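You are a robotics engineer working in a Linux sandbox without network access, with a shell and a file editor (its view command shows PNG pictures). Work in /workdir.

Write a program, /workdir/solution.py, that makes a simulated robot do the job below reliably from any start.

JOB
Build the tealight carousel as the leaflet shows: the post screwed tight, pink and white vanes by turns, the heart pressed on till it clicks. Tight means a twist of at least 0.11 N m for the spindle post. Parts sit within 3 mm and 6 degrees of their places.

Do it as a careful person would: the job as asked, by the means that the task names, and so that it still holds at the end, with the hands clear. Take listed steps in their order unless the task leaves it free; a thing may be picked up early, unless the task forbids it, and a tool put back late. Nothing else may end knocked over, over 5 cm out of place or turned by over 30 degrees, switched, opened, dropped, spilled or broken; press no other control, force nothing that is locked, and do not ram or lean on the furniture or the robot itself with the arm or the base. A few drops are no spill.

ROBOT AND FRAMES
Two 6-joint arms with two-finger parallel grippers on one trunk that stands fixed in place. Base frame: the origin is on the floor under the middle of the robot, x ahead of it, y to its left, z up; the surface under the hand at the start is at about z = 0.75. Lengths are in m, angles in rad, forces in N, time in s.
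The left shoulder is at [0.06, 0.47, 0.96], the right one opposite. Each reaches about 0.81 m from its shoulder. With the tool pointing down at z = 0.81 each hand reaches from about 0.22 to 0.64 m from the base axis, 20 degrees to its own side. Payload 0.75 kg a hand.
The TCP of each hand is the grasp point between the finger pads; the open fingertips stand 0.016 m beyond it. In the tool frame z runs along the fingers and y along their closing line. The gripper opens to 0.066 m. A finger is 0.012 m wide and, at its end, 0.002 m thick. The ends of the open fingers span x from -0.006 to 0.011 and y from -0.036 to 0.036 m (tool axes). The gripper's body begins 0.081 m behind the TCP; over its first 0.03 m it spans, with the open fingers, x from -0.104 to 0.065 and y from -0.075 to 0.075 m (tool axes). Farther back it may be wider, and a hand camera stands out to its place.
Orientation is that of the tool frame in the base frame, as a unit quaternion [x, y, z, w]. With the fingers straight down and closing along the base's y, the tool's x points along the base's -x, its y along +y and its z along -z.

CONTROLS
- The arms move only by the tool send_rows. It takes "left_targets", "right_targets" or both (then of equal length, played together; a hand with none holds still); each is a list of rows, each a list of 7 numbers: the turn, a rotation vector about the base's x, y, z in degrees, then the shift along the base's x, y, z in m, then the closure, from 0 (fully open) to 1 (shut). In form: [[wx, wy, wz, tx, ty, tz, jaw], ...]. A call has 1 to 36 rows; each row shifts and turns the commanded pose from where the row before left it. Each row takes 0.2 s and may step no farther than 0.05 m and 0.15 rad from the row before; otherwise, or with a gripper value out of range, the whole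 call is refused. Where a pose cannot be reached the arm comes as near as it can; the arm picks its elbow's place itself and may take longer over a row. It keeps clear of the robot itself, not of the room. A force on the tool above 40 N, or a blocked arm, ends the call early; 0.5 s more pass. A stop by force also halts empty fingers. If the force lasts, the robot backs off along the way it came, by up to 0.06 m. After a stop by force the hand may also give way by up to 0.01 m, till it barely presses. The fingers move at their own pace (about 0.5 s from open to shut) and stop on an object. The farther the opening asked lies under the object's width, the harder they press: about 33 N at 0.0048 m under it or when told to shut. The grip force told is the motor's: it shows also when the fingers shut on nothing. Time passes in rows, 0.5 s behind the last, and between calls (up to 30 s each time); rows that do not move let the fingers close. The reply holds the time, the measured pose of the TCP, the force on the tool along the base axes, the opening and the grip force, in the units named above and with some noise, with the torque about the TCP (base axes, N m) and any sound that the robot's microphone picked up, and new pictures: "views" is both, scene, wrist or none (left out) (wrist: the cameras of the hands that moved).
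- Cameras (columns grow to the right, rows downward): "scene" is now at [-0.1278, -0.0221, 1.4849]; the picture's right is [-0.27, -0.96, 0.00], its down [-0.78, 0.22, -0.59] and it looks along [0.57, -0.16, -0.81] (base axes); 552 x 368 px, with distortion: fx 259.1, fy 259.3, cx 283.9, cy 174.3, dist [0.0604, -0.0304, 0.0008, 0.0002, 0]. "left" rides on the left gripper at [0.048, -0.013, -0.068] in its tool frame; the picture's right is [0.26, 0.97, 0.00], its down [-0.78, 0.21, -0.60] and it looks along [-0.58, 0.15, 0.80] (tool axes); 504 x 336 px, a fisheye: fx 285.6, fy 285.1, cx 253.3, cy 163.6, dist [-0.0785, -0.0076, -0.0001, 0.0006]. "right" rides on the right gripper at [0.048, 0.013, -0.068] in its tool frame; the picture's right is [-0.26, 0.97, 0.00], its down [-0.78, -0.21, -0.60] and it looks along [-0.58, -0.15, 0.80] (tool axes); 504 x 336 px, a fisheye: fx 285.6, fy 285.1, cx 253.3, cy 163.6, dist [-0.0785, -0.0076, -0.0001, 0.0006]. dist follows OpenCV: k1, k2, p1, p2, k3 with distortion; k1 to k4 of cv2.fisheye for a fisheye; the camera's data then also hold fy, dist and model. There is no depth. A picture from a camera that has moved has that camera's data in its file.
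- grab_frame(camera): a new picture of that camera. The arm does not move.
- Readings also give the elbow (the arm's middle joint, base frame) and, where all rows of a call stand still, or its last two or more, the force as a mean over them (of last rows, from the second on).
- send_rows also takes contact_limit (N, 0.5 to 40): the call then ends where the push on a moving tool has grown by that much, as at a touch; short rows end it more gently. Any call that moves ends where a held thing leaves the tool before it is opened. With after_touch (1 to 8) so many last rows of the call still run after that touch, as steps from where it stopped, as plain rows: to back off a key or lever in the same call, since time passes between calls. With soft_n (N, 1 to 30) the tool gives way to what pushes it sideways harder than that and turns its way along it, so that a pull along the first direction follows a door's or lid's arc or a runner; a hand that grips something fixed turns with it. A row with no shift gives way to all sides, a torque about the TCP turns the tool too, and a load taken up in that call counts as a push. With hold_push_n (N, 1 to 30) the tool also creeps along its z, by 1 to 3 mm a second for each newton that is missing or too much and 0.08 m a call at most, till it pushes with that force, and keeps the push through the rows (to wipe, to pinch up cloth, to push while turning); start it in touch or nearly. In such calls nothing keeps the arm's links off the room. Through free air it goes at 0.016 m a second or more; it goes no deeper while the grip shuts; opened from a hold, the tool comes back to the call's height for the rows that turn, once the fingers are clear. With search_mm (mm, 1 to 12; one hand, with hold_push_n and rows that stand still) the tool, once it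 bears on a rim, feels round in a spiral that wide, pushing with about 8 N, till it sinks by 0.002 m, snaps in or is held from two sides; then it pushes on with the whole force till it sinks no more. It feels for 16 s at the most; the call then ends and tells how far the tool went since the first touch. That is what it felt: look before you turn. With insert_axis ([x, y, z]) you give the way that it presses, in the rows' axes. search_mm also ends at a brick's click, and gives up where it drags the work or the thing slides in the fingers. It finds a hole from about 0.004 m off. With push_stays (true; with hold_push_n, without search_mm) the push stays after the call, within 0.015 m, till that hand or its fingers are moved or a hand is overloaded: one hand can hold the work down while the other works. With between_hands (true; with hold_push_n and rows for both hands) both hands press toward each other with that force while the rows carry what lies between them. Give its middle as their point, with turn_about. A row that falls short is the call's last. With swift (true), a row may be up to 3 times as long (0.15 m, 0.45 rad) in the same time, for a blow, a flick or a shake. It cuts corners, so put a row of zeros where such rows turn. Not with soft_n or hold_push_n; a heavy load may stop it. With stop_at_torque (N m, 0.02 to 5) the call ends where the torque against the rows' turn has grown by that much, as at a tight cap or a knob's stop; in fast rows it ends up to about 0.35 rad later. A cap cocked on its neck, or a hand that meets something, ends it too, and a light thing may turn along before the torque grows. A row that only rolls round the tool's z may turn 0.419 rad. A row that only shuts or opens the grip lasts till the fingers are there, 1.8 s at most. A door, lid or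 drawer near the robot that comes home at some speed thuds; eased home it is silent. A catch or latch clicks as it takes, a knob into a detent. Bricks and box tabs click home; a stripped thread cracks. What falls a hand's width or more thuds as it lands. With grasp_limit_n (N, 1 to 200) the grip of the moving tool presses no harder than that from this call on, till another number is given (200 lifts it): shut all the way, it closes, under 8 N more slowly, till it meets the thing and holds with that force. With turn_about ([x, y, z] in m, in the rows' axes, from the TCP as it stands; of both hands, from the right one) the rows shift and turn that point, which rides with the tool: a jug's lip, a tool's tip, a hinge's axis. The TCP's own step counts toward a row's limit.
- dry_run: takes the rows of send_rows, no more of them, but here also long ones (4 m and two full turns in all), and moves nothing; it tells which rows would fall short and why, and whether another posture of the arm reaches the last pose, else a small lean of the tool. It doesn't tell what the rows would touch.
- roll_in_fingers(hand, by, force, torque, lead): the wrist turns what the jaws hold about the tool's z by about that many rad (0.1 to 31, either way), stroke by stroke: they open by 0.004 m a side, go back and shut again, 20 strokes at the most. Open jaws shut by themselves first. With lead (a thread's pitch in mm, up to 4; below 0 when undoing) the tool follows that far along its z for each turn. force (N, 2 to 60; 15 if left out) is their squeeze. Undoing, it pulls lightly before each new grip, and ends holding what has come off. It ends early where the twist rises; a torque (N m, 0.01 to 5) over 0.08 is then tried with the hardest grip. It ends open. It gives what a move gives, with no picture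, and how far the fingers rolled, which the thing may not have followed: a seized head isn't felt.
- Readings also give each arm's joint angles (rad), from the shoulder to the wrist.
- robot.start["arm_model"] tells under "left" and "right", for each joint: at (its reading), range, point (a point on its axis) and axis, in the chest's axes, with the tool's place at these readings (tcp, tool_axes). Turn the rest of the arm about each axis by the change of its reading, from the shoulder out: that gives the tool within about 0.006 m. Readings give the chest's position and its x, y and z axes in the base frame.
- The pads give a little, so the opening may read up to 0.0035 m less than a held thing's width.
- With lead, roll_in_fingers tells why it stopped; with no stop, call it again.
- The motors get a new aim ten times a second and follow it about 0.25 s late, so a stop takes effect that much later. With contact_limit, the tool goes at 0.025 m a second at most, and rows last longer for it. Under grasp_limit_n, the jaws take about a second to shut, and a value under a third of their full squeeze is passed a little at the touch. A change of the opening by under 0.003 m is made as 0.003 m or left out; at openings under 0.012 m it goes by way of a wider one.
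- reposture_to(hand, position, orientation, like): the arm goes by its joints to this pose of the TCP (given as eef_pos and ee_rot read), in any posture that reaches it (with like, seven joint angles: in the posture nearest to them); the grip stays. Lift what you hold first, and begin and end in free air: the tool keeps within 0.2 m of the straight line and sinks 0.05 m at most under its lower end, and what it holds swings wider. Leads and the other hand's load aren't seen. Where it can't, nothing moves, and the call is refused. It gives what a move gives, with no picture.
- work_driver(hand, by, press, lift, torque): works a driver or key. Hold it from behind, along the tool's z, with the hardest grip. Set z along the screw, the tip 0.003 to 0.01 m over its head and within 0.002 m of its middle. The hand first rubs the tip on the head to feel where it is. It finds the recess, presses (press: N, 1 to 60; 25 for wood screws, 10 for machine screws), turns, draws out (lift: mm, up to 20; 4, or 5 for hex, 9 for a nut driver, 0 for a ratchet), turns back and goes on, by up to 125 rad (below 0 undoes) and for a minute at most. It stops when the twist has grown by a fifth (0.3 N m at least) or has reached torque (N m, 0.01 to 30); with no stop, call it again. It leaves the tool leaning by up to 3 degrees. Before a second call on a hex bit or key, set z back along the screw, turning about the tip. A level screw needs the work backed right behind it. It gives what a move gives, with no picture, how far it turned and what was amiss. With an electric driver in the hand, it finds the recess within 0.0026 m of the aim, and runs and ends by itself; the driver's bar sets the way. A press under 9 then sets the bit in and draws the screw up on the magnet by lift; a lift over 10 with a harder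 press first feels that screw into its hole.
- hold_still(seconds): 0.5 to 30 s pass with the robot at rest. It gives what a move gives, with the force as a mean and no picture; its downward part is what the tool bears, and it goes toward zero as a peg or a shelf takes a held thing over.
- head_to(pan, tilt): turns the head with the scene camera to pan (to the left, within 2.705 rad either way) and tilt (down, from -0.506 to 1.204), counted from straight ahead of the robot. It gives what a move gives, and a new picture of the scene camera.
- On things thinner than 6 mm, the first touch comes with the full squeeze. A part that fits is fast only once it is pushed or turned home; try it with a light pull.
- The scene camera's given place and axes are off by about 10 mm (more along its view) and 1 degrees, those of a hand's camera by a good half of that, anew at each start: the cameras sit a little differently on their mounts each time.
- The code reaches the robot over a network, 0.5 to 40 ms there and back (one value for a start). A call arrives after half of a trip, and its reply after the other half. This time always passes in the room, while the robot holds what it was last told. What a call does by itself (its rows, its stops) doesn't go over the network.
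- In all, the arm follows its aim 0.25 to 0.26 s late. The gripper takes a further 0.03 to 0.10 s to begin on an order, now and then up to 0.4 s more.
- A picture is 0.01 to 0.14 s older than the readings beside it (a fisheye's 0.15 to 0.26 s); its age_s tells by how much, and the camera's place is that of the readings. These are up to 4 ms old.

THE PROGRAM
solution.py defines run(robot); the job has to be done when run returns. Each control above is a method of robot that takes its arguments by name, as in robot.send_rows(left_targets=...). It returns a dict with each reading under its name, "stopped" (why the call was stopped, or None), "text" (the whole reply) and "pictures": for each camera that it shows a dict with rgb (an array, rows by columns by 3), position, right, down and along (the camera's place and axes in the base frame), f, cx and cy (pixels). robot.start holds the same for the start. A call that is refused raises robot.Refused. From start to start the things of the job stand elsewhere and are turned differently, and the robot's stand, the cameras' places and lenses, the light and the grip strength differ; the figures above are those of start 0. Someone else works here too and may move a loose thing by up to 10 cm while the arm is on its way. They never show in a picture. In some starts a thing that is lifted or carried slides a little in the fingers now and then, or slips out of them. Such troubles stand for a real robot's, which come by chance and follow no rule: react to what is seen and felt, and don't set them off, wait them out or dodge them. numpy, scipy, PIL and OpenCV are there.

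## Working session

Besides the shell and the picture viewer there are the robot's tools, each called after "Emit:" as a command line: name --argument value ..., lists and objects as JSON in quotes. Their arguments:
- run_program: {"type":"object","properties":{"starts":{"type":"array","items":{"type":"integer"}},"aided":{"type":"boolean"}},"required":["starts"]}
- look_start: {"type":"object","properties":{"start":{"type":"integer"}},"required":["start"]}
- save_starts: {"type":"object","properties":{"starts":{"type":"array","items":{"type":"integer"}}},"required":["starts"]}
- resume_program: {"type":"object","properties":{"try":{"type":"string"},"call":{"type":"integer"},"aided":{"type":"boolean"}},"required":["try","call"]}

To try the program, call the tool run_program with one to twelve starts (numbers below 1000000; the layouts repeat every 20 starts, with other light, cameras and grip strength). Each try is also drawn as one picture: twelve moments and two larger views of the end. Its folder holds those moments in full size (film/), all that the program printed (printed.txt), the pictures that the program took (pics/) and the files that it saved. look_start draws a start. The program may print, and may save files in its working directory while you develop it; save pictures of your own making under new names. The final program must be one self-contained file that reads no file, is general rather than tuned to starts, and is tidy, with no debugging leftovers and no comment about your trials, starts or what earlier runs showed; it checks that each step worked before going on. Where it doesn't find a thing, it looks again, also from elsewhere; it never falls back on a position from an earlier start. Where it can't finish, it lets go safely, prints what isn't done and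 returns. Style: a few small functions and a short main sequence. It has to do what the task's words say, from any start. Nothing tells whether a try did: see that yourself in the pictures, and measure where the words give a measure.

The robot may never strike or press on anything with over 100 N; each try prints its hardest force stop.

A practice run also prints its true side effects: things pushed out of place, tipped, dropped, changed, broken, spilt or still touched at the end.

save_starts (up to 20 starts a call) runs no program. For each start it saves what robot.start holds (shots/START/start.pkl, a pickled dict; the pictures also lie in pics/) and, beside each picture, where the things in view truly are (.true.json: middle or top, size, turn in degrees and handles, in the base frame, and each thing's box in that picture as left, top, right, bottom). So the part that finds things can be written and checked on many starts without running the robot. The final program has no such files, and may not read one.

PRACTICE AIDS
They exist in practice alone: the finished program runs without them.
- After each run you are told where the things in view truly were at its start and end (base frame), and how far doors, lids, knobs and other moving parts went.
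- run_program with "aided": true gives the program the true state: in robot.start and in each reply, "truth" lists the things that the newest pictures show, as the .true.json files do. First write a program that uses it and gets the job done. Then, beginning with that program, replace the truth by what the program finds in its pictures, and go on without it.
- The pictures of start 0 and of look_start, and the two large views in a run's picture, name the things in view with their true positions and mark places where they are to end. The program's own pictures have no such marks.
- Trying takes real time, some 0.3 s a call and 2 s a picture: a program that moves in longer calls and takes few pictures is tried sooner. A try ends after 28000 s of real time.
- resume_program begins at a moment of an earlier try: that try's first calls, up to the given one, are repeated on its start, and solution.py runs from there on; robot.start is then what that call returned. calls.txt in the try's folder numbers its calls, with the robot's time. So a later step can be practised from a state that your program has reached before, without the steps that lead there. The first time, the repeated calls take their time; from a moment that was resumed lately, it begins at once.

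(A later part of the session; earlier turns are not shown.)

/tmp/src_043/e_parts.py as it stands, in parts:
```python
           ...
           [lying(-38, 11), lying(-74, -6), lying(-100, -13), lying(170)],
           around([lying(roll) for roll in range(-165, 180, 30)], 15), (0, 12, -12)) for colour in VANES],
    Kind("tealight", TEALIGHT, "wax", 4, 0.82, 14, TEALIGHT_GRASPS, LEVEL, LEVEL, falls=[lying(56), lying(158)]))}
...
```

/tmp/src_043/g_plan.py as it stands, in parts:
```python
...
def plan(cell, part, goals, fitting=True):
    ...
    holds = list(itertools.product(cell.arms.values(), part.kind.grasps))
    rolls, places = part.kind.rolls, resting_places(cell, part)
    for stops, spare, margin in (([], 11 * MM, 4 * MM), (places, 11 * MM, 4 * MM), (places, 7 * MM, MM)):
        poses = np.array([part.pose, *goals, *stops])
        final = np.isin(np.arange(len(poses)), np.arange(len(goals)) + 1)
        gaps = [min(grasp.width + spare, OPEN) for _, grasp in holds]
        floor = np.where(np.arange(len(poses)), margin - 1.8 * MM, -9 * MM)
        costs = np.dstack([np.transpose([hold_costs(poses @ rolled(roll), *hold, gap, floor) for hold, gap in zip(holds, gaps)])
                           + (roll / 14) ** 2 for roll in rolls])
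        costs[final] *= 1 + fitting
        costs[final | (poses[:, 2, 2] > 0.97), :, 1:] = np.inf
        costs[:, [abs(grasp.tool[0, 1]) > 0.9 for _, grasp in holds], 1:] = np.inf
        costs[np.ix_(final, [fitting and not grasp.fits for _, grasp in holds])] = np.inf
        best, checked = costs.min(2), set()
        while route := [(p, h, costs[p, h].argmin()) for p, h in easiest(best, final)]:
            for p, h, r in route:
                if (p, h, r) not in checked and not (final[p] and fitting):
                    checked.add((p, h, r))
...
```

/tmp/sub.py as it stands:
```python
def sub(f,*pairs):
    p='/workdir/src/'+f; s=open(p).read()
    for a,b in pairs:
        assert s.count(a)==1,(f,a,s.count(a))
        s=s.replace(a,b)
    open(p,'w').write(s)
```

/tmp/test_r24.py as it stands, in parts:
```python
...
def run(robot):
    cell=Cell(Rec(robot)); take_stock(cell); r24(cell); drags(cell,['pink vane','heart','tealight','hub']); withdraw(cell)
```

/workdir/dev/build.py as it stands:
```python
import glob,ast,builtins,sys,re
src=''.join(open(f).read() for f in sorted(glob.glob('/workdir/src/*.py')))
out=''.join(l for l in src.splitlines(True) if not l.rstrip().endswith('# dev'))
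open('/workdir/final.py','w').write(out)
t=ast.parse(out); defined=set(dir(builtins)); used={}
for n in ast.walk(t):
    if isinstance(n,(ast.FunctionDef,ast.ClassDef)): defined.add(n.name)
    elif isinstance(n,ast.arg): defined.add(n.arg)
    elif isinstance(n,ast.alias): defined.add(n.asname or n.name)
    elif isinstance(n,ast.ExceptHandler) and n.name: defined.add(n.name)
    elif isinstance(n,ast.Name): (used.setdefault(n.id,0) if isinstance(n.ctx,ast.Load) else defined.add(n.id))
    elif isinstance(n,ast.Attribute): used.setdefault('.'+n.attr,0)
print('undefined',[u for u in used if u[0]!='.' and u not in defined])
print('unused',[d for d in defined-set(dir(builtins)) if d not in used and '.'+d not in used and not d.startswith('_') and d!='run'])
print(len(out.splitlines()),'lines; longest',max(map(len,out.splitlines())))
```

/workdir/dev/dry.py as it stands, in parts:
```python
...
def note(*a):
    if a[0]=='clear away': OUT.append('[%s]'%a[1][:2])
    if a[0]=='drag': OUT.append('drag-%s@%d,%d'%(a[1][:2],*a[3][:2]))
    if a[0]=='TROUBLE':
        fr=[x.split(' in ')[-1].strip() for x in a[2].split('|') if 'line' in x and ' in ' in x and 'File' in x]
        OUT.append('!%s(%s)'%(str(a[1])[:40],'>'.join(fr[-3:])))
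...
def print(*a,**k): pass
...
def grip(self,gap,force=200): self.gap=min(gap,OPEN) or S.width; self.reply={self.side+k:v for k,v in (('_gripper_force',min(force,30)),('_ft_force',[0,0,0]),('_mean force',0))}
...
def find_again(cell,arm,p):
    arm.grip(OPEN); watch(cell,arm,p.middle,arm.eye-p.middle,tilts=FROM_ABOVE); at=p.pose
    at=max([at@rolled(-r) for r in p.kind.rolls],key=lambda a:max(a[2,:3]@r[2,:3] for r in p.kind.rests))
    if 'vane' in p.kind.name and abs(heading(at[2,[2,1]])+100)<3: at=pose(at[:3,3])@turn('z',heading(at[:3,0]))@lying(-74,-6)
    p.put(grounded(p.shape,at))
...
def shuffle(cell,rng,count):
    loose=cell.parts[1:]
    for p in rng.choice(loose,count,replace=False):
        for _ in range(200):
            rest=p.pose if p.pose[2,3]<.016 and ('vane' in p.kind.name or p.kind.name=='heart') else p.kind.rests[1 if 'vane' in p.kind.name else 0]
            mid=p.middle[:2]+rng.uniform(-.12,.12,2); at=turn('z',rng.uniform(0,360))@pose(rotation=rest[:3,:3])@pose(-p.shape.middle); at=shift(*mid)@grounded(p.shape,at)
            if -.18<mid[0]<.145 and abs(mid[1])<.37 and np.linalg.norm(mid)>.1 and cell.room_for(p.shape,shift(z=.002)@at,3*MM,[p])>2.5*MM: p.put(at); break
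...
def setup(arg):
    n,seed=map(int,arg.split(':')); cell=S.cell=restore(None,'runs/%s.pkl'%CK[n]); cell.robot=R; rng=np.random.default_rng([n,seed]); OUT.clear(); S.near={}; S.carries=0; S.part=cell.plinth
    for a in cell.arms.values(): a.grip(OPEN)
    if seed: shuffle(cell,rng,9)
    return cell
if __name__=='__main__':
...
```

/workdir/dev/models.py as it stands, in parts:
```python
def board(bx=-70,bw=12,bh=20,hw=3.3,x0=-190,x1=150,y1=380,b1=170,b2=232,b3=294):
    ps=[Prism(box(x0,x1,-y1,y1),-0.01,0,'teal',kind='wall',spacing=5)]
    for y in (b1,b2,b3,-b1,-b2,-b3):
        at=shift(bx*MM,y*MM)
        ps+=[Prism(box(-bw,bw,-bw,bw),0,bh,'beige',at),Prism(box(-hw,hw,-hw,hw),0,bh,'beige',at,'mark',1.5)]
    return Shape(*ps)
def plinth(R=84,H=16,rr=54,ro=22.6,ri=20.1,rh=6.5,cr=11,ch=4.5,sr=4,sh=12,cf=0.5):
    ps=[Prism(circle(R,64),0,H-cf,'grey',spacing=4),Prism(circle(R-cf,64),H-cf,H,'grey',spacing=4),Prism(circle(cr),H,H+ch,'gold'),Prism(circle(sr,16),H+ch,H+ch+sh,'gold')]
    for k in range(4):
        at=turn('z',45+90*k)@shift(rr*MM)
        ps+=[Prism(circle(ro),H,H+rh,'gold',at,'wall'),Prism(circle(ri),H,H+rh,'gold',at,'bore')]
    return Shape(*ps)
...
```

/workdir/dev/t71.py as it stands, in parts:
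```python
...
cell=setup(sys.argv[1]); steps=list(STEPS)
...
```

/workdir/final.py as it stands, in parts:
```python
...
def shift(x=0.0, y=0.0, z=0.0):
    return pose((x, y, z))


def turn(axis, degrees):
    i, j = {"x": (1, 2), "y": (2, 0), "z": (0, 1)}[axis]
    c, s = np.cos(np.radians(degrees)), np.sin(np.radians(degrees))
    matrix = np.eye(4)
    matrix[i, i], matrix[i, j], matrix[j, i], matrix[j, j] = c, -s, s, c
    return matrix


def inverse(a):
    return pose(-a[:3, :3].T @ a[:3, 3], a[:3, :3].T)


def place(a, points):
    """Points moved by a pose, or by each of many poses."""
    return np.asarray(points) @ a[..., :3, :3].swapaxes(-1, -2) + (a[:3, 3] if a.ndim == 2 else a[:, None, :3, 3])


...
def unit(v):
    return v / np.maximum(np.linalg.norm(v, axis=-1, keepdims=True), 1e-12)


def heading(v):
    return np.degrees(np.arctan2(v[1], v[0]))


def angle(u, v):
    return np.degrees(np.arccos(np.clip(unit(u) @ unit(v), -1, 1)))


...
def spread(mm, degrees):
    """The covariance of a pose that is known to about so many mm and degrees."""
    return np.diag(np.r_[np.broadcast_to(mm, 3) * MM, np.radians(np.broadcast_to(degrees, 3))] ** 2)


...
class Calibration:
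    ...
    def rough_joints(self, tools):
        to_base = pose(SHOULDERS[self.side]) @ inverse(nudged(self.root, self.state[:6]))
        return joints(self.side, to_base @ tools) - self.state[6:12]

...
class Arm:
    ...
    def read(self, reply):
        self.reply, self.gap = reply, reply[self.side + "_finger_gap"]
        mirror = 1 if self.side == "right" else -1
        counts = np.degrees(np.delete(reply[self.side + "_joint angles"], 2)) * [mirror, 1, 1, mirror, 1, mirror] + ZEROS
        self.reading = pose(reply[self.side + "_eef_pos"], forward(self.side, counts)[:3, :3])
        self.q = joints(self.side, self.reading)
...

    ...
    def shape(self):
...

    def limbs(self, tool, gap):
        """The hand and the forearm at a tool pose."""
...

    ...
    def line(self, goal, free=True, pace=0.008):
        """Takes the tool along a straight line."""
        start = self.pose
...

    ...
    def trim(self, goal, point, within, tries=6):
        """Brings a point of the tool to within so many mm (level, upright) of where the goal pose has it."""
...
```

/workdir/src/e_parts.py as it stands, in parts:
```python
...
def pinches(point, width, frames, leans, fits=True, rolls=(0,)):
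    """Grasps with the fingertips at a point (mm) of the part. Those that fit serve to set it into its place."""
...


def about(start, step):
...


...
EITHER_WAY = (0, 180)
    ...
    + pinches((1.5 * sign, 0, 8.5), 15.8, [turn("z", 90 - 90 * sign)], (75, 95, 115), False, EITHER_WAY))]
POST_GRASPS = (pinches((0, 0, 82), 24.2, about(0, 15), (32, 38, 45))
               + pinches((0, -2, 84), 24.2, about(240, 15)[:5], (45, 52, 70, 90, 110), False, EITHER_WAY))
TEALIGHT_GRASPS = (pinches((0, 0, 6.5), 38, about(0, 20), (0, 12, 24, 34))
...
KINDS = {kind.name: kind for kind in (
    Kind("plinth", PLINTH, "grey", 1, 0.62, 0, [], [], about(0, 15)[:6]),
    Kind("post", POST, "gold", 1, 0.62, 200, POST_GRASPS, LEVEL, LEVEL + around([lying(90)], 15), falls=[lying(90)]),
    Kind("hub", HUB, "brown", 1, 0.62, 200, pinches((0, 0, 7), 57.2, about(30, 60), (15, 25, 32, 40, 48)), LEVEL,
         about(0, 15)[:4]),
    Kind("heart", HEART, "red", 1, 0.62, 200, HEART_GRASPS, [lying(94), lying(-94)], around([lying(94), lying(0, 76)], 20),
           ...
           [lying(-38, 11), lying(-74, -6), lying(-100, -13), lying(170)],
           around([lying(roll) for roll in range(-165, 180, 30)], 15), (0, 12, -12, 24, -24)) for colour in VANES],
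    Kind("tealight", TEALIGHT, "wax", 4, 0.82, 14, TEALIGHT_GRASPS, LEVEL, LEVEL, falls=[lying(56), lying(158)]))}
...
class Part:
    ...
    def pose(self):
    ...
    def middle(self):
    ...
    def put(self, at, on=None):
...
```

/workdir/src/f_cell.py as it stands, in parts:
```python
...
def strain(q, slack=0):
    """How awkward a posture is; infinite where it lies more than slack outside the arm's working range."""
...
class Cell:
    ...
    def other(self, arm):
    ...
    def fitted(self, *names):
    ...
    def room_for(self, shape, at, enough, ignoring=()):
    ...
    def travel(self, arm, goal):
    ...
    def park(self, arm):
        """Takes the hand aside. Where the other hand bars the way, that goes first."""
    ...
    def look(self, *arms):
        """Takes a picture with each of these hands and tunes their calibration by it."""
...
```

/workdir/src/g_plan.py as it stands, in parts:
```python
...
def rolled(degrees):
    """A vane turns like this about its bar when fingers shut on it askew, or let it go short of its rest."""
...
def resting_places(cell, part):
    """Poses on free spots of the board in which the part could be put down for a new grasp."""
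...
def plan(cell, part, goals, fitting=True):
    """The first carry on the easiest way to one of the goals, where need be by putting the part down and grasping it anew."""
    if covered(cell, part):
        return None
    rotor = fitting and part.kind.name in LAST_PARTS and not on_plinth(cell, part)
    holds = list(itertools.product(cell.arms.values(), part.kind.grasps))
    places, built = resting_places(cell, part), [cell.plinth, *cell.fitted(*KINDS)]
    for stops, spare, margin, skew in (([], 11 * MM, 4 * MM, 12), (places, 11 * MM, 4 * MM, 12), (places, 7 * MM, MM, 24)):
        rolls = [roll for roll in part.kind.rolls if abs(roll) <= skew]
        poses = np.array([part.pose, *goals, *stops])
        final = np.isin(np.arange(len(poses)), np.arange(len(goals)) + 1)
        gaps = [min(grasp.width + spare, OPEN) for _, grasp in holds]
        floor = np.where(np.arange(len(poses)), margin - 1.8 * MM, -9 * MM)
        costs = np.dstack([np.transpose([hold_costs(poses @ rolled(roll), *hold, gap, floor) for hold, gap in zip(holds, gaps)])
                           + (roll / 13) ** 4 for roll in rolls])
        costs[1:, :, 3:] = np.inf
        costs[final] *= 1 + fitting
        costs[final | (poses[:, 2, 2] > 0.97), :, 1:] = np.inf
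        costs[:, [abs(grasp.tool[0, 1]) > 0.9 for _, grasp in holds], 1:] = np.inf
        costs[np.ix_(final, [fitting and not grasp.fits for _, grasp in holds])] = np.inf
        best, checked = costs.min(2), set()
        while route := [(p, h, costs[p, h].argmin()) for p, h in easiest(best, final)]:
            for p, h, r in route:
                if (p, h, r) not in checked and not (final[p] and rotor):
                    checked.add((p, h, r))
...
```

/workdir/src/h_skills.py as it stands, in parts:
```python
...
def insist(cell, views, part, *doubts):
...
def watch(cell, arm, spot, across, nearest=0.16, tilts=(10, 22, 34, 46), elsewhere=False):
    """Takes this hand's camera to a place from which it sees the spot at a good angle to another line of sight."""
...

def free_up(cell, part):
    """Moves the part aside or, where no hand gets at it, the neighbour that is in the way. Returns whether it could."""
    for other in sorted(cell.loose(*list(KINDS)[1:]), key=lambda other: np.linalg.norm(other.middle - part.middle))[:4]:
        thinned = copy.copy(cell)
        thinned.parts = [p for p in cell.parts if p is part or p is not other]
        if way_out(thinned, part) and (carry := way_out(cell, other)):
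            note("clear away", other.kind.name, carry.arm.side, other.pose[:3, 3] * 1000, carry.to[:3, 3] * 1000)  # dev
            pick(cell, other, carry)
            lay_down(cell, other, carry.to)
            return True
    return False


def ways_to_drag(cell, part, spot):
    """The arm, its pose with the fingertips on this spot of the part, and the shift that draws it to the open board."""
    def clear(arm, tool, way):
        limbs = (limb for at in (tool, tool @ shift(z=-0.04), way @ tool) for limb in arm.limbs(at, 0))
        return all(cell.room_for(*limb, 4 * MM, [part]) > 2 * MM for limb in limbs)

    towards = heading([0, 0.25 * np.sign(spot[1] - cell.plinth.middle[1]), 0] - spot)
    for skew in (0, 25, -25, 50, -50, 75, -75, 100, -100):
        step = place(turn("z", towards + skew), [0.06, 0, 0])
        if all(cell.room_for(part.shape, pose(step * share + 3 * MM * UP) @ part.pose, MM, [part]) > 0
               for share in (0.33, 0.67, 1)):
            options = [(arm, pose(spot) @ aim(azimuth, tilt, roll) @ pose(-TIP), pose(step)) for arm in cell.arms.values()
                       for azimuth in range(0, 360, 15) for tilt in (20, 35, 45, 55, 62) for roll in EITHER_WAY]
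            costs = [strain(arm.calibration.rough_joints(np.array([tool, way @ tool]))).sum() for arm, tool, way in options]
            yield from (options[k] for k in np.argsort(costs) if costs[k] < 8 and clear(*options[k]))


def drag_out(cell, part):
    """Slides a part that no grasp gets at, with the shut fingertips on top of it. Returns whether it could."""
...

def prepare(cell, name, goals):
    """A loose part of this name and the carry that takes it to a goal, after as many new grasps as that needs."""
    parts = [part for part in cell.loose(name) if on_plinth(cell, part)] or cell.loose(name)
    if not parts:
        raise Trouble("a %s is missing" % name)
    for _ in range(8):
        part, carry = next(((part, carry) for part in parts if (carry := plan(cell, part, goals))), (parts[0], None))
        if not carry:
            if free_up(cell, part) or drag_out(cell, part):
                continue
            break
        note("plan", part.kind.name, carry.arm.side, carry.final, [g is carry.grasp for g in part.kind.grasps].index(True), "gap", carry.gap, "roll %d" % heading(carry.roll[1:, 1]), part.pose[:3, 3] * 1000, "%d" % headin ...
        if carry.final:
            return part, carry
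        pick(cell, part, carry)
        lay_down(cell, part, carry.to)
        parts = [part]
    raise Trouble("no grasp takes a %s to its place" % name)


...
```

```bash
cd /workdir; cp /tmp/solution_043.py solution.py; for n in 20 21 22; do echo == $n; grep -E "R24|INHAND|TROUBLE|DRAGGED|drag|pressed|gripped" runs/044_start$n/log.txt | cut -c1-170; done; cat /tmp/d1.txt /tmp/d2.txt | grep -v ':0 ' | cut -c1-220
```

```text
== 20
[41 80s 109r] R24 pink vane right 50 -24 rest -74.9852
[51 124s 132r] gripped pink vane right 0.0 0.0018 25.8 [-0.33  0.41  0.42 -2.4   4.18  1.64]
[51 124s 132r] TROUBLE the fingers missed the pink vane
[93 210s 211r] drag pink vane right [ -49.79 -118.89   25.55] [ 21.3  -56.09   0.  ] 20.0
[102 235s 224r]   pressed [-1.1   0.4   1.59] [-5.7 -5.7  1. ]
[103 239s 229r]   dragged [0.31 0.99 3.24] [-2.  -1.3  0.7]
[108 248s 237r] TROUBLE the pink vane has not stayed where it was put
[148 327s 330r] drag heart right [-103.53 -325.57   16.99] [ 4.05 59.86  0.  ] 20.0
[155 361s 347r]   pressed [-0.71 -2.52  0.08] [-1.   1.5  7.7]
[156 365s 349r]   dragged [-0.08 -0.08  5.36] [-0.9  0.   0.2]
[161 374s 357r] TROUBLE the heart has not stayed where it was put
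[201 459s 446r] drag tealight right [-185.48 -127.49   22.86] [ 50.07 -33.07   0.  ] 20.0
[209 482s 459r]   pressed [-0.11  0.08  4.77] [-0.5 -2.2 -1.2]
[210 486s 461r]   dragged [-1.81 -0.33  5.78] [ 2.1  2.6 -2.3]
[215 494s 467r] TROUBLE the tealight has not stayed where it was put
[253 574s 533r] drag hub right [  53.33 -314.31   18.11] [-38.3   46.19   0.  ] 20.0
[260 595s 549r]   pressed [-1.07  0.25 -2.94] [-7.5 -1.7  6.9]
[261 599s 556r]   dragged [-4.63  5.54 -0.81] [ 0.9 -1.8  2.5]
[266 608s 565r] TROUBLE the hub has not stayed where it was put
== 21
[41 79s 108r] R24 pink vane right 3 24 rest -37.8787
[51 116s 126r] gripped pink vane right 0.0088 0.0096 33.2 [0.11 1.51 1.38 3.02 1.78 6.5 ]
[53 120s 129r] INHAND [-0.46 -0.62 -1.13] [0.52 0.56 0.8 ] gap 0.0088
[64 140s 145r] R24 pink vane left 30 -24 rest -73.9428
[76 164s 163r] gripped pink vane left 0.0119 0.0126 33.5 [ 1.17 -0.62  0.52  0.16  1.78 -0.68]
[78 167s 167r] INHAND [-0.01 -0.38  0.36] [  1.65 -13.96  -0.19] gap 0.0119
[88 184s 184r] R24 pink vane right 41 -24 rest -74.152
[100 207s 201r] gripped pink vane right 0.0119 0.0126 33.1 [ 3.5  -2.51  3.68  1.36 -6.74 -6.49]
[102 210s 205r] INHAND [ 3.19 -0.26  5.21] [ 4.06  6.71 -0.77] gap 0.0119
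[112 227s 222r] R24 white vane left 28 -24 rest -74.2469
[126 254s 243r] TROUBLE the fingers do not get round the white vane
[167 337s 334r] drag pink vane right [   4.25 -311.96   25.96] [21.58 55.98  0.  ] 20.0
[174 363s 347r]   pressed [-0.13  1.09  6.25] [ 3.2  0.4 -0.3]
[175 368s 349r]   dragged [ 1.02 -1.43  5.12] [-4.6 -1.  -0.4]
[180 377s 356r] TROUBLE the pink vane has not stayed where it was put
[220 455s 451r] drag heart right [ 120.03 -309.37   17.81] [-53.78  26.6    0.  ] 20.0
[228 485s 464r]   pressed [-0.69 -1.24 -0.34] [-11.9  -3.8   1.6]
[229 490s 466r]   dragged [-1.83  1.06  5.05] [ 8.2  4.2 -2.6]
[234 498s 472r] TROUBLE the heart has not stayed where it was put
[272 577s 551r] drag tealight left [-152.82   25.38   23.48] [33.75 49.61  0.  ] 20.0
[280 610s 574r]   pressed [-0.31  1.31 -0.55] [-2.2  4.1  2.3]
[281 615s 577r]   dragged [ 4.65 -0.92 11.99] [ 0.4 -1.  -5.1]
[286 625s 587r] TROUBLE the tealight has not stayed where it was put
[326 713s 705r] drag hub right [-146.4  -260.77   18.13] [11.24 58.94  0.  ] 20.0
[334 754s 730r]   pressed [-2.47 -0.61 -3.26] [-4.5 -4.6  9.2]
[335 758s 738r]   dragged [-6.3   6.41 -3.44] [4.  0.4 9.4]
[340 766s 745r] DRAGGED hub True [13.71 42.68 -0.14] [([0.407, -0.183, 0.768], -91.0, 0)]
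== 22
[41 81s 112r] R24 pink vane left 6 -24 rest 0.5638
[57 136s 139r] gripped pink vane left 0.0 0.0096 25.8 [-0.81 -0.2  -0.12 -0.41 -4.3  -4.09]
[57 136s 139r] TROUBLE the fingers missed the pink vane
[98 223s 239r] drag pink vane left [-51.01 271.17  17.36] [ 55.42 -23.     0.  ] 20.0
[107 269s 264r]   pressed [-1.6   0.16  1.98] [ 4.  -1.3  4. ]
[108 274s 268r]   dragged [-1.08 -1.11  6.32] [ 5.  -1.6 -0.9]
[113 282s 276r] TROUBLE the pink vane has not stayed where it was put
[150 357s 358r] drag heart right [-160.56 -112.82   15.73] [ 45.62 -38.98   0.  ] 20.0
[158 388s 377r]   pressed [-5.64 -0.42  0.56] [8.  6.8 3.3]
[159 392s 381r]   dragged [0.85 0.23 8.54] [ 3.4  3.5 -2.8]
[164 401s 390r] TROUBLE the heart has not stayed where it was put
[202 480s 487r] drag tealight right [-156.99 -188.13   23.65] [ 55.82 -22.     0.  ] 20.0
[212 524s 511r]   pressed [0.4  0.34 4.64] [-1.9 -3.2 -0.8]
[213 528s 515r]   dragged [-2.02 -0.17  3.99] [ 5.3  4.6 -2. ]
[218 536s 523r] TROUBLE the tealight has not stayed where it was put
[258 615s 626r] drag hub right [ 155.67 -291.46   24.29] [-0.09 60.    0.  ] 35.0
[265 651s 650r]   pressed [-1.72 -0.95  1.03] [3.6 0.4 0.2]
[266 655s 654r]   dragged [ 0.8  -0.77  5.95] [-3.9 -1.2  0.5]
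[271 665s 664r] TROUBLE the hub has not stayed where it was put
0:1 ok 21 42s  
1:1 ok 22 57s drag-pi@98,-70 R24 {'pink v:drag_out/hand-pink v': -5}
2:1 ok 21 37s R24 
3:1 ok 22 43s  
4:1 ok 21 46s [po] R24 
5:1 ok 21 42s [he] 
6:1 ok 21 47s [wh] 
7:1 ok 18 39s drag-po@136,44 {'tealig:drag_out/hand-post': -2}
8:1 ok 19 42s [he] R24 
9:1 ok 19 84s  
0:2 ok 18 47s R24x2 
1:2 ok 21 79s  
2:2 ok 19 42s R24 
3:2 ok 19 60s  
4:2 ok 19 38s  
5:2 ok 21 56s drag-he@92,-74 drag-he@64,-127 {'white :drag_out/hand-heart': -7}
6:2 ok 20 49s  
7:2 ok 19 38s [pi] R24 drag-hu@128,-66 {'post:drag_out/hand-hub': -8}
8:2 ok 20 56s [he] R24 {'tealig:pick/load-pink v': -8}
9:2 ok 20 102s  
0:3 ok 21 121s  
10:1 ok 20 28s  
11:1 ok 23 47s  {'hub:pick/load-pink v': -3}
12:1 ok 19 42s [pi] 
13:1 ok 22 45s  
14:1 ok 22 45s [he] [po] [wh] 
15:1 ok 21 34s drag-hu@98,-99 R24 {'post:drag_out/hand-hub': -8}
16:1 ok 20 35s [he] 
17:1 ok 21 32s [po] [he] [wh] 
18:1 FAILED a white vane in the hub 17 220s [he] !no grasp takes a white vane to its place(fit_vane>engage>prepare)x8 
19:1 ok 19 53s  
10:2 ok 20 47s  
11:2 ok 19 62s R24 
12:2 ok 19 39s  
13:2 ok 21 53s R24 
14:2 ok 20 41s [pi] 
15:2 ok 20 43s R24 
16:2 ok 23 72s [po] [he] R24 
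17:2 ok 18 94s  
18:2 ok 18 101s R24 
```

```bash
cd /workdir; pkill -f dev/dry.py; cat > /tmp/e3.py <<'EOF'
exec(open('/tmp/sub.py').read())
import re
sub('e_parts.py',('(0, 12, -12, 24, -24))','(0, 12, -12))'))
sub('g_plan.py',
('''    places, built = resting_places(cell, part), [cell.plinth, *cell.fitted(*KINDS)]
    for stops, spare, margin, skew in (([], 11 * MM, 4 * MM, 12), (places, 11 * MM, 4 * MM, 12), (places, 7 * MM, MM, 24)):
        rolls = [roll for roll in part.kind.rolls if abs(roll) <= skew]
''','''    rolls, places, built = part.kind.rolls, resting_places(cell, part), [cell.plinth, *cell.fitted(*KINDS)]
    for stops, spare, margin in (([], 11 * MM, 4 * MM), (places, 11 * MM, 4 * MM), (places, 7 * MM, MM)):
'''),
('''(roll / 13) ** 4 for roll in rolls])
        costs[1:, :, 3:] = np.inf
''','''(roll / 14) ** 2 for roll in rolls])
'''))
p='src/h_skills.py'; s=open(p).read()
a=s.index('def ways_to_drag'); b=s.index('def prepare')
s=s[:a]+'''def ways_to_shove(cell, part):
    """The arm, its pose with the shut fingertips just behind the part, and the shift that takes it to the open board."""
    def clear(arm, tool, way):
        stops = (tool, []), (tool @ shift(z=-0.04), []), (way @ tool, [part]), (way @ tool @ shift(z=-0.04), [part])
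        return all(cell.room_for(*limb, 4 * MM, ignoring) > 2 * MM for at, ignoring in stops for limb in arm.limbs(at, 0))

    centre = place(part.pose, np.mean([place(grasp.tool, TIP) for grasp in part.kind.grasps], 0))
    towards = heading([0, 0.25 * np.sign(centre[1] - cell.plinth.middle[1]), 0] - centre)
    for skew in sorted(range(-120, 121, 20), key=abs):
        track = pose(centre * [1, 1, 0]) @ turn("z", towards + skew)
        along, points = track[:3, 0], place(inverse(track) @ part.pose, part.shape.points)
        if all(cell.room_for(part.shape, pose(k * along + 3 * MM * UP) @ part.pose, MM, [part]) > 0 for k in (0.015, 0.03, 0.045)):
            behind = place(track, [points[np.abs(points[:, 1]) < 0.012, 0].min(), 0, points[:, 2].min() + 5 * MM])
            options = [(arm, pose(behind - gap * along) @ aim(azimuth, tilt, roll) @ pose(-TIP), pose((gap + 0.04) * along))
                       for arm in cell.arms.values() for gap in (0.012, 0.022) for azimuth in range(0, 360, 15)
                       for tilt in (10, 25, 40, 50, 60) for roll in EITHER_WAY]
            costs = [strain(arm.calibration.rough_joints(np.array([tool, way @ tool]))).sum() for arm, tool, way in options]
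            yield from (options[k] for k in np.argsort(costs) if costs[k] < 8 and clear(*options[k]))


def shove(cell, part):
    """Slides a part that no grasp gets at over the board. Returns whether it could."""
    arm, tool, way = next(ways_to_shove(cell, part), (None, None, None))
    if not arm:
        return False
    note("drag", part.kind.name, arm.side, part.middle * 1000, way[:3, 3] * 1000, angle(tool[:3, 2], -UP))  # dev
    cell.park(cell.other(arm))
    arm.grip(OPEN)
    watch(cell, arm, part.middle, [1, 0, 0], tilts=(10, 25, 40, 55))
    before = part.middle
    insist(cell, cell.look(arm), part, spread(3, 6))
    tool = pose(part.middle - before) @ tool
    arm.grip(0)
    cell.travel(arm, tool @ shift(z=-0.04))
    arm.line(tool)
    arm.trim(tool, TIP, (2, 1.5), 3)
    arm.line(way @ tool, free=False, pace=0.004)
    note("  dragged", (way @ tool - arm.pose)[:3, 3] * 1000, np.array(arm.reply[arm.side + "_ft_force"]))  # dev
    part.put(pose(0.04 * unit(way[:3, 3])) @ part.pose)
    arm.line(arm.pose @ shift(z=-0.04), free=False)
    find_again(cell, arm, part)
    return True


'''+s[b:]
# free_up goes behind shove
a=s.index('def free_up'); b=s.index('def ways_to_shove'); f=s[a:b]; s=s[:a]+s[b:]
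f=f.replace('    return False\n','    return shove(cell, part)\n')
s=s.replace('def prepare',f+'def prepare')
s=s.replace('if free_up(cell, part) or drag_out(cell, part):','if free_up(cell, part):')
open(p,'w').write(s)
EOF
python /tmp/e3.py; awk 'length>130 && !/# dev/ {print FILENAME": "FNR}' src/*.py; export OMP_NUM_THREADS=1
(python dev/dry.py 1:1 7:1 15:1 5:2 7:2 18:1 > /tmp/d3.txt 2>&1 &) ; python dev/dry.py 0:0 1:0 2:0 6:0 8:0 14:0 17:0; cat /tmp/d3.txt
```

```text
src/h_skills.py: 152
0:0 ok 21 69s drag-wh@60,227 {'tealig:shove/hand-white ': -5}
1:0 ok 22 59s [pi] 
2:0 ok 21 51s [pi] 
6:0 ok 21 55s [po] [he] [pi] 
8:0 ok 23 47s [he] [pi] [wh] 
14:0 ok 21 59s [po] 
17:0 ok 21 54s [po] [he] 
1:1 FAILED a pink vane in the hub 10 201s !no grasp takes a pink vane to its place(fit_vane>engage>prepare)x8 
7:1 FAILED the post on its stud 4 77s !no grasp takes a post to its place(stand_post>engage>prepare)x8 
15:1 ok 21 60s drag-pi@70,-229 drag-pi@49,-194 drag-pi@14,-176 drag-hu@98,-99 {'tealig:shove/hand-pink v': -5, 'post:shove/hand-hub': -9}
```

```bash
cd /workdir; cat /tmp/d3.txt | cut -c1-200; for d in runs/03[4589]_* runs/04[23]_*; do t=$(cat $d/printed.txt 2>/dev/null | grep -c "not where"); [ "$t" != 0 ] && echo "$d: $(grep 'not where' $d/printed.txt | head -3 | cut -c1-90 | tr '\n' ';')"; done; ls runs/043_start100 | head
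```

```text
1:1 FAILED a pink vane in the hub 10 201s !no grasp takes a pink vane to its place(fit_vane>engage>prepare)x8 
7:1 FAILED the post on its stud 4 77s !no grasp takes a post to its place(stand_post>engage>prepare)x8 
15:1 ok 21 60s drag-pi@70,-229 drag-pi@49,-194 drag-pi@14,-176 drag-hu@98,-99 {'tealig:shove/hand-pink v': -5, 'post:shove/hand-hub': -9}
5:2 ok 22 61s drag-he@87,-67 drag-he@57,-94 [he] {'tealig:shove/hand-heart': -7}
runs/034_start51: Starting over with a white vane in the hub: the white vane is not where it should be;
runs/035_start54: Starting over with a white vane in the hub: the white vane or the hub is not where it shou;
runs/035_start62: Starting over with a pink vane in the hub: the pink vane or the hub is not where it should;
runs/035_start63: Starting over with the heart pressed on: the heart is not where it should be;
runs/038_start66: Starting over with a tealight in its ring: the tealight or the plinth is not where it shou;
runs/038_start67: Starting over with a tealight in its ring: the tealight is not where it should be;
runs/038_start68: Starting over with a tealight in its ring: the tealight is not where it should be;Starting over with a tealight in its ring: the tealight is not where it should be;Starting over with a tealight in its ring: the tealight is not where it should be;
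runs/038_start69: Starting over with a tealight in its ring: the tealight is not where it should be;
runs/038_start72: Starting over with a tealight in its ring: the tealight is not where it should be;
runs/039_start74: Trouble with the heart pressed on: the heart is not where it should be;
runs/039_start84: Trouble with the hub on the spindle: the hub is not where it should be;
runs/039_start85: Trouble with a tealight in its ring: the tealight is not where it should be;Trouble with the heart pressed on: the heart or the hub is not where it should be;
runs/042_start86: Trouble with a tealight in its ring: the tealight is not where it should be;
runs/042_start88: Trouble with a tealight in its ring: the tealight is not where it should be;Trouble with a tealight in its ring: the tealight is not where it should be;Trouble with the hub on the spindle: the hub is not where it should be;
runs/042_start90: Trouble with a tealight in its ring: the tealight is not where it should be;Trouble with a tealight in its ring: the tealight is not where it should be;Trouble with the post on its stud: the plinth is not where it should be;
runs/042_start93: Trouble with a tealight in its ring: the tealight is not where it should be;
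runs/042_start97: Trouble with the heart pressed on: the heart is not where it should be;
runs/043_start107: Trouble with the post on its stud: the post is not where it should be;
runs/043_start109: Trouble with a tealight in its ring: the tealight is not where it should be;
calls.txt
film
film.png
pics
printed.txt
solution.py
```

```bash
cd /workdir; pkill -f dev/dry.py; cat > /tmp/e4.py <<'EOF'
exec(open('/tmp/sub.py').read())
p='src/h_skills.py'; s=open(p).read()
a=s.index('def free_up'); b=s.index('def prepare'); f=s[a:b]; s=s[:a]+s[b:]
f=f.replace('    return shove(cell, part)\n','    return False\n')
s=s.replace('def ways_to_shove',f+'def ways_to_shove')
s=s.replace('if free_up(cell, part):','if free_up(cell, part) or shove(cell, part):')
open(p,'w').write(s)
sub('h_skills.py',('''        if all(cell.room_for(part.shape, pose(k * along + 3 * MM * UP) @ part.pose, MM, [part]) > 0 for k in (0.015, 0.03, 0.045)):
''','''        stages = [pose(length * along + 3 * MM * UP) @ part.pose for length in (0.015, 0.03, 0.045)]
        if all(cell.room_for(part.shape, at, MM, [part]) > 0 for at in stages):
'''))
sub('e_parts.py',('''POST_GRASPS = (pinches((0, 0, 82), 24.2, about(0, 15), (32, 38, 45))
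''','''POST_GRASPS = (pinches((0, 0, 82), 24.2, about(0, 15), (32, 38, 45)) + pinches((0, 0, 82), 24.2, about(0, 15), [58], False)
'''))
EOF
python /tmp/e4.py; export OMP_NUM_THREADS=1; cat dev/t71.py | head -40; (python dev/dry.py 7:1 7:2 > /tmp/d3.txt 2>&1 &) ; python dev/dry.py 0:0 15:1; cat /tmp/d3.txt
sed -i 's/drag_out/shove/; s/; r24(cell)//' /tmp/test_r24.py; cp /tmp/test_r24.py solution.py
```

```text
exec(open('/workdir/dev/dry.py').read().split("if __name__")[0])
import copy
_drag=drag_out
def drag_out(cell,part):
    at=part.pose; _print('DRAG',part.kind.name,(part.middle*1000).round(),'yaw %d roll %d pitch %d'%(heading(at[:3,0]),heading(at[2,[2,1]]),np.degrees(-np.arcsin(at[2,0]))),[(p.kind.name,(p.middle[:2]*1000).round().tolist()) for p in cell.parts if not p.fitted and p is not part and np.linalg.norm(p.middle-part.middle)<.15])
    for arm in cell.arms.values():
        for k,g in enumerate(part.kind.grasps):
            gap=g.width+7*MM; tool=at@g.tool
            if tool[2,2]<-.45:
                c=hold_costs(at[None],arm,g,gap,np.array([-9*MM]))[0]
                if np.isfinite(c):
                    w={}
                    for name,(s,a) in dict(fix=(FIXTURES,np.eye(4)),trunk=(TRUNK,cell.base),rotor=(CAROUSEL,cell.plinth.pose),**{'%s%d'%(p.kind.name[:4],i):(p.shape,p.pose) for i,p in enumerate(cell.parts) if p is not part}).items():
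                        d=min(clearance(*l,s,a,2*MM) for b in (0,.012,.03,.05) for l in arm.limbs(tool@shift(z=-b),gap))
                        if d<MM: w[name]=round(d*1000)
                    _print('  ',arm.side,k,'cost %.1f'%c,w)
    raise SystemExit
cell=setup(sys.argv[1]); steps=list(STEPS)
while steps and attempt(cell,*steps[0]): steps.pop(0)
0:0 ok 21 67s drag-wh@60,227 {'white :shove/hand-white ': -4}
15:1 ok 21 57s drag-hu@98,-99 drag-pi@70,-229 drag-pi@30,-229 {'post:shove/hand-hub': -9, 'pink v:shove/hand-pink v': -5}
7:1 ok 19 47s  
7:2 FAILED the hub on the spindle 5 46s !no grasp takes a hub to its place(set_hub>engage>prepare)x8 
```

Emit:
run_program --starts '[20,21]' --aided true

```text
start 20: the program ran to its end; ended at 333 s after 136 calls; force stops 0; side effects: none; picture: runs/045_start20/film.png
truly, at the start (base frame, m): pink tealight middle [0.386, 0.081, 0.77], turned -117.0 degrees; pink tealight middle [0.346, -0.031, 0.77], turned -105.0 degrees; pink tealight middle [0.318, -0.108, 0.77], turned -34.0 degrees; pink tealight middle [0.305, -0.192, 0.77], turned 0.0 degrees; rotor hub middle [0.543, -0.379, 0.768], turned -10.0 degrees; pink vane middle [0.459, -0.179, 0.77], turned -10.0 degrees; white vane middle [0.552, 0.16, 0.77], turned 55.0 degrees; pink vane middle [0.456, 0.167, 0.78], turned 0.0 degrees; white vane middle [0.515, -0.29, 0.77], turned 7.0 degrees; pink vane middle [0.449, -0.438, 0.766], turned -162.0 degrees; white vane middle [0.501, 0.248, 0.77], turned 149.0 degrees; spindle post middle [0.58, 0.085, 0.828], turned -90.0 degrees; heart finial middle [0.378, -0.389, 0.767], turned -99.0 degrees; carousel kit board middle [0.47, -0.065, 0.764], turned -90.0 degrees; carousel plinth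 middle [0.49, -0.065, 0.775], turned -90.0 degrees
truly, at the end (base frame, m): pink tealight middle [0.386, 0.081, 0.77], turned -117.0 degrees; pink tealight middle [0.346, -0.031, 0.77], turned -105.0 degrees; pink tealight middle [0.349, -0.138, 0.77], turned -29.0 degrees; pink tealight middle [0.305, -0.192, 0.77], turned 0.0 degrees; rotor hub middle [0.515, -0.345, 0.768], turned -8.0 degrees; pink vane middle [0.477, -0.19, 0.77], turned 35.0 degrees; white vane middle [0.552, 0.16, 0.77], turned 55.0 degrees; pink vane middle [0.456, 0.167, 0.78], turned 0.0 degrees; white vane middle [0.515, -0.29, 0.77], turned 7.0 degrees; pink vane middle [0.449, -0.438, 0.766], turned -162.0 degrees; white vane middle [0.501, 0.248, 0.77], turned 149.0 degrees; spindle post middle [0.58, 0.085, 0.828], turned -90.0 degrees; heart finial middle [0.429, -0.392, 0.767], turned -99.0 degrees

start 21: the program ran to its end; ended at 218 s after 96 calls; force stops 0; side effects: none; picture: runs/045_start21/film.png
truly, at the start (base frame, m): pink tealight middle [0.353, 0.184, 0.77], turned -138.0 degrees; pink tealight middle [0.387, 0.061, 0.77], turned -32.0 degrees; pink tealight middle [0.375, -0.016, 0.77], turned 121.0 degrees; pink tealight middle [0.335, -0.115, 0.766], turned -76.0 degrees; rotor hub middle [0.394, -0.226, 0.768], turned -92.0 degrees; pink vane middle [0.54, -0.14, 0.77], turned 167.0 degrees; white vane middle [0.508, 0.171, 0.77], turned -157.0 degrees; pink vane middle [0.539, 0.346, 0.77], turned 68.0 degrees; white vane middle [0.506, -0.197, 0.78], turned 0.0 degrees; pink vane middle [0.528, -0.288, 0.766], turned -132.0 degrees; white vane middle [0.431, 0.377, 0.77], turned -156.0 degrees; spindle post middle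 [0.63, 0.185, 0.828], turned -90.0 degrees; heart finial middle [0.665, -0.281, 0.767], turned 36.0 degrees; carousel kit board middle [0.52, 0.035, 0.764], turned -90.0 degrees; carousel plinth middle [0.54, 0.035, 0.775], turned -90.0 degrees
truly, at the end (base frame, m): pink tealight middle [0.353, 0.184, 0.77], turned -138.0 degrees; pink tealight middle [0.387, 0.061, 0.77], turned -32.0 degrees; pink tealight middle [0.406, -0.042, 0.77], turned 128.0 degrees; pink tealight middle [0.335, -0.115, 0.766], turned -76.0 degrees; rotor hub middle [0.414, -0.263, 0.768], turned -100.0 degrees; pink vane middle [0.54, -0.14, 0.77], turned 167.0 degrees; white vane middle [0.508, 0.171, 0.77], turned -157.0 degrees; pink vane middle [0.539, 0.346, 0.77], turned 68.0 degrees; white vane middle [0.506, -0.197, 0.78], turned 0.0 degrees; pink vane middle [0.525, -0.271, 0.77], turned -133.0 degrees; white vane middle [0.431, 0.377, 0.77], turned -156.0 degrees; spindle post middle [0.63, 0.185, 0.828], turned -90.0 degrees; heart finial middle [0.628, -0.264, 0.767], turned 47.0 degrees
```

```bash
cd /workdir; cp /tmp/solution_043.py solution.py; for n in 20 21; do echo == $n; grep -E "TROUBLE|DRAGGED|drag" runs/045_start$n/log.txt | cut -c1-150; done; export OMP_NUM_THREADS=1; sed -i 's/drag_out/shove/g' dev/t71.py; (python dev/t71.py 0:0 > /tmp/d3.txt 2>&1 &); python dev/t71.py 7:2 | cut -c1-220 | head -30; sleep 20; cut -c1-220 /tmp/d3.txt | head -40
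```

```text
== 20
[41 81s 98r] drag pink vane right [ -30.8  -113.03   11.96] [ 17.58 -48.94   0.  ] 10.0
[48 118s 123r]   dragged [-1.76 -2.65 -0.74] [ 7.6  5.8 -1.8]
[53 127s 132r] TROUBLE the pink vane has not stayed where it was put
[94 224s 240r] drag heart right [-112.14 -323.87    8.43] [61.85 -4.35  0.  ] 10.0
[101 263s 267r]   dragged [ 0.19 -2.52 -0.5 ] [-0.8  0.7 -0.1]
[106 272s 276r] DRAGGED heart True [50.85 -4.16 -0.4 ] [([0.429, -0.392, 0.767], -99.0, 95)]
[106 272s 277r] drag tealight right [-172.14  -43.35   11.93] [ 33.31 -39.93   0.  ] 10.0
[114 289s 292r]   dragged [ 0.41 -2.43 -2.  ] [ 3.8  3.9 -1.7]
[119 298s 300r] DRAGGED tealight True [ 31.17 -29.63   0.41] [([0.386, 0.081, 0.77], -117.0, 0), ([0.346, -0.031, 0.77], -105.0, 0), ([0.349, -0.138, 
[119 298s 300r] drag hub right [  53.32 -314.24    9.08] [-39.6   47.71   0.  ] 10.0
[128 318s 316r]   dragged [-2.26  3.28 -3.33] [ 0.3 -0.6  0.4]
[133 327s 324r] DRAGGED hub True [-27.99  33.3    0.02] [([0.515, -0.345, 0.768], -8.0, 0)]
== 21
[41 80s 97r] drag pink vane right [ -11.54 -324.13    8.34] [-2.22 51.95  0.  ] 10.0
[48 120s 122r]   dragged [ 0.12  0.79 -0.93] [-5.6 -1.7  0.4]
[53 130s 133r] DRAGGED pink vane True [-2.8  16.89  3.25] [([0.54, -0.14, 0.77], 167.0, 75), ([0.539, 0.346, 0.77], 68.0, 75), ([0.525, -0.271, 0.77],
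[53 130s 133r] drag heart right [ 125.36 -316.58    8.63] [-46.57  23.14   0.  ] 40.0
[61 148s 148r]   dragged [-5.41  0.95 -5.98] [ 6.6  0.5 -0.4]
[66 158s 157r] DRAGGED heart True [-37.38  16.93  -0.16] [([0.628, -0.264, 0.767], 47.0, 95)]
[66 158s 157r] drag tealight right [-165.52  -51.07   12.04] [ 33.28 -39.96   0.  ] 10.0
[76 180s 177r]   dragged [ 0.73 -0.76 -1.65] [-0.5 -0.1 -1.2]
[81 188s 188r] DRAGGED tealight True [ 30.95 -26.34   0.26] [([0.353, 0.184, 0.77], -138.0, 0), ([0.387, 0.061, 0.77], -32.0, 0), ([0.406, -0.042, 0.7
[81 188s 188r] drag hub right [-146.24 -261.1     8.79] [ 29.33 -42.94   0.  ] 10.0
[88 203s 205r]   dragged [ 0.69 -3.16  0.76] [ 7.6  5.9 -2.1]
[93 212s 215r] DRAGGED hub True [ 20.14 -37.81   0.53] [([0.414, -0.263, 0.768], -100.0, 0)]
DRAG hub [129. -67.   9.] yaw 40 roll 0 pitch 0 [('plinth', [-0.0, 0.0])]
```

```bash
cd /workdir; sleep 15; cut -c1-260 /tmp/d3.txt | head -50; cat runs/043_start100/printed.txt; grep -E "plan|clear away|TROUBLE" runs/035_start60/log.txt | cut -c1-160
```

```text
DRAG white vane [ 61. 227.  13.] yaw 54 roll -73 pitch -6 []
Trouble with a pink vane in the hub: no grasp takes a pink vane to its place
The carousel is built.
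[41 79s 113r] plan tealight right True 8 gap 0.049 roll 0 [-144.21   34.76    0.04] 2 [-38.18 -38.16  15.98] 0
[69 134s 182r] plan tealight right True 5 gap 0.049 roll 0 [-172.49  -42.18    0.15] 3 [-38.12  37.89  16.31] 0
[108 202s 262r] plan tealight right True 1 gap 0.049 roll 0 [-184.75 -126.82   -0.4 ] 1 [ 37.64 -38.74  16.58] 0
[136 254s 336r] plan tealight right True 14 gap 0.049 roll 0 [-103.55  146.54   -0.62] 0 [37.64 37.98 16.73] 0
[164 303s 402r] plan post left True 70 gap 0.0352 roll 0 [ 90.26 151.03   0.5 ] 0 [ 0.03 -0.6  29.15] 0
[366 869s 1330r] plan hub right True 25 gap 0.066 roll 0 [  53.2  -315.04    0.51] 0 [ -0.42   0.42 119.21] 0
[411 946s 1450r] plan pink vane left False 16 gap 0.0206 roll 0 [-69.75 232.1   21.05] -1 [-97.02 213.3   12.84] -38
[438 1000s 1514r] plan pink vane right True 7 gap 0.0206 roll 12 [-96.02 213.96  13.42] -38 [-14.53 -13.27 137.39] 0
[478 1069s 1613r] plan pink vane right False 50 gap 0.0128 roll 0 [ -66.37 -108.9     8.23] -74 [  50.78 -290.61    8.04] -100
[504 1121s 1678r] plan pink vane right False 35 gap 0.0236 roll 0 [  49.13 -291.8     7.81] -74 [  95.7  -295.61   13.74] -50
[533 1167s 1735r] plan pink vane right True 7 gap 0.0206 roll 0 [  95.94 -295.08   13.62] -37 [-14.77 -14.01 137.25] 0
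[586 1289s 1902r] plan pink vane right False 47 gap 0.0236 roll 0 [  -7.14 -362.11    5.93] -82 [  95.7  -295.61   13.74] -50
[612 1335s 1954r] plan pink vane right True 7 gap 0.0206 roll 0 [  95.41 -298.7    13.4 ] -37 [-14.92 -13.74 137.41] 0
[692 1510s 2204r] plan white vane left False 42 gap 0.0236 roll -12 [ 41.6  196.88   8.42] -73 [-96.03 189.94  13.74] -50
[721 1565s 2272r] plan white vane left True 3 gap 0.0206 roll 0 [-99.13 189.85  13.81] -37 [-12.94  17.06 137.29] 0
[767 1657s 2415r] plan white vane left False 33 gap 0.0236 roll 0 [ 42.48 296.48   8.25] -73 [145.36 282.17  13.74] -50
[794 1707s 2483r] plan white vane left True 3 gap 0.0206 roll 12 [145.17 282.3   13.88] -38 [-12.81  17.45 137.59] 0
[838 1805s 2627r] plan white vane right False 30 gap 0.0236 roll 0 [  -9.97 -230.82    8.08] -74 [ -43.97 -309.94   13.74] -50
[863 1852s 2686r] plan white vane right True 7 gap 0.0206 roll 0 [ -43.82 -310.24   13.22] -39 [-14.5  -13.52 137.62] 0
[922 1991s 2884r] plan heart right False 52 gap 0.0534 roll 0 [ -91.1  -328.69    7.85] 91 [-150.83 -203.67    9.14] 94
[948 2044s 2948r] plan heart right True 34 gap 0.0268 roll 0 [-149.74 -205.07    9.39] 93 [ -0.05   0.54 144.23] 0
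```

```bash
cd /workdir; python - <<'EOF'
s=open('dev/dry.py').read()
s=s.replace("    if seed: shuffle(cell,rng,9)\n","""    if 0<seed<100: shuffle(cell,rng,9)
    if seed>=100:
        for a in cell.arms.values(): a.calibration.state[6:12]+=rng.normal(0,[.1,1,1,2,2,2.5])
        for p in cell.parts[1:]: p.put(pose(p.middle)@shift(*rng.normal(0,.001,2))@turn('z',rng.normal(0,1.5))@pose(-p.middle)@p.pose@(rolled(rng.normal(0,1.5)) if 'vane' in p.kind.name else np.eye(4)))
""")
open('dev/dry.py','w').write(s)
EOF
export OMP_NUM_THREADS=1
nohup python dev/dry.py $(for s in 100 101 102; do for n in 0 1 2 3 4 5 6 7 8 9; do echo -n "$n:$s "; done; done) > /tmp/d1.txt 2>&1 &
nohup python dev/dry.py $(for s in 100 101 102; do for n in 10 11 12 13 14 15 16 17 18 19; do echo -n "$n:$s "; done; done) > /tmp/d2.txt 2>&1 &
sleep 570; cat /tmp/d1.txt /tmp/d2.txt | cut -c1-200
```

```text
0:100 ok 21 50s  
1:100 ok 22 68s [pi] 
2:100 ok 22 47s [pi] 
3:100 ok 21 35s  
4:100 ok 17 44s  
5:100 ok 22 40s [wh] [he] 
6:100 ok 21 46s [po] [he] [pi] 
7:100 ok 18 36s  
8:100 ok 22 52s [he] [wh] 
9:100 ok 20 47s  
0:101 ok 21 60s  
10:100 ok 20 58s  
11:100 ok 19 53s  
12:100 ok 19 52s  
13:100 ok 23 56s [wh] 
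14:100 ok 22 65s [po] 
15:100 ok 20 48s  
16:100 ok 22 57s [po] [he] 
17:100 ok 21 59s [po] [he] 
18:100 ok 19 44s [he] 
19:100 ok 20 59s  
```

```bash
sleep 560; cat /tmp/d1.txt /tmp/d2.txt | grep -v ":100 " | cut -c1-200
```

```text
0:101 ok 21 60s  
1:101 ok 22 54s [pi] 
2:101 ok 20 49s [pi] 
3:101 ok 21 41s  
4:101 ok 17 41s  
5:101 ok 22 62s [wh] [he] 
6:101 ok 22 48s [po] [he] [pi] 
7:101 ok 18 51s  
8:101 ok 21 64s [he] [wh] 
9:101 ok 20 46s  
0:102 ok 21 77s drag-wh@59,226 {'white :shove/hand-white ': -5}
1:102 ok 22 59s [pi] 
10:101 ok 20 42s  
11:101 ok 19 39s  
12:101 ok 18 40s  
13:101 ok 23 45s [wh] 
14:101 ok 22 55s [po] 
15:101 ok 20 55s  
16:101 ok 22 54s [po] [he] 
17:101 ok 20 51s [po] [he] 
18:101 ok 18 51s [he] 
19:101 ok 19 49s  
10:102 ok 20 73s  
```

```bash
cd /workdir; cat /tmp/d1.txt /tmp/d2.txt | grep ":102 " | cut -c1-200; pkill -f dev/dry.py; python dev/build.py; wc -l final.py; grep -nE "note\(|checkpoint|truth|show\(|# dev|open\(|pickle" final.py; awk 'length>130 {print FNR}' final.py; python - <<'EOF'
import ast,re
s=open('/workdir/final.py').read(); t=ast.parse(s)
names=[n.name for n in ast.walk(t) if isinstance(n,(ast.FunctionDef,ast.ClassDef))]+[x.id for n in t.body if isinstance(n,ast.Assign) for tg in n.targets for x in ast.walk(tg) if isinstance(x,ast.Name)]
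print([n for n in names if len(re.findall(r'\b'+n+r'\b',s))<2])
exec(compile(s,'f','exec'),{})
EOF
head -30 final.py; cp final.py solution.py; cp final.py /tmp/solution_046.py; rm -rf /tmp/src_046; cp -r src /tmp/src_046
```

```text
0:102 ok 21 77s drag-wh@59,226 {'white :shove/hand-white ': -5}
1:102 ok 22 59s [pi] 
10:102 ok 20 73s  
undefined []
unused []
1820 lines; longest 130
1820 final.py
['run']
"""Builds the tealight carousel.

The hands' cameras find the parts by laying models of them on the pictures; the board in the same pictures tells where the
hands truly are. Each part is carried to its place, if need be with new grasps on the way, and set in while the other
hand watches. Every step ends with a measurement. After any trouble the program looks at everything anew and tries again.
"""
import contextlib
import copy
import itertools
from collections import namedtuple
from functools import cached_property, lru_cache, partial

import cv2
import numpy as np
from scipy.spatial import ConvexHull
from scipy.spatial.transform import Rotation

MM = 0.001
UP = np.array([0.0, 0.0, 1.0])
RANDOM = np.random.default_rng(1)


class Trouble(Exception):
    """A step did not come off as planned."""


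# ---------------------------------------------------------------- poses (4 x 4 matrices, angles in degrees)

def pose(position=(0, 0, 0), rotation=None):
    matrix = np.eye(4)
```

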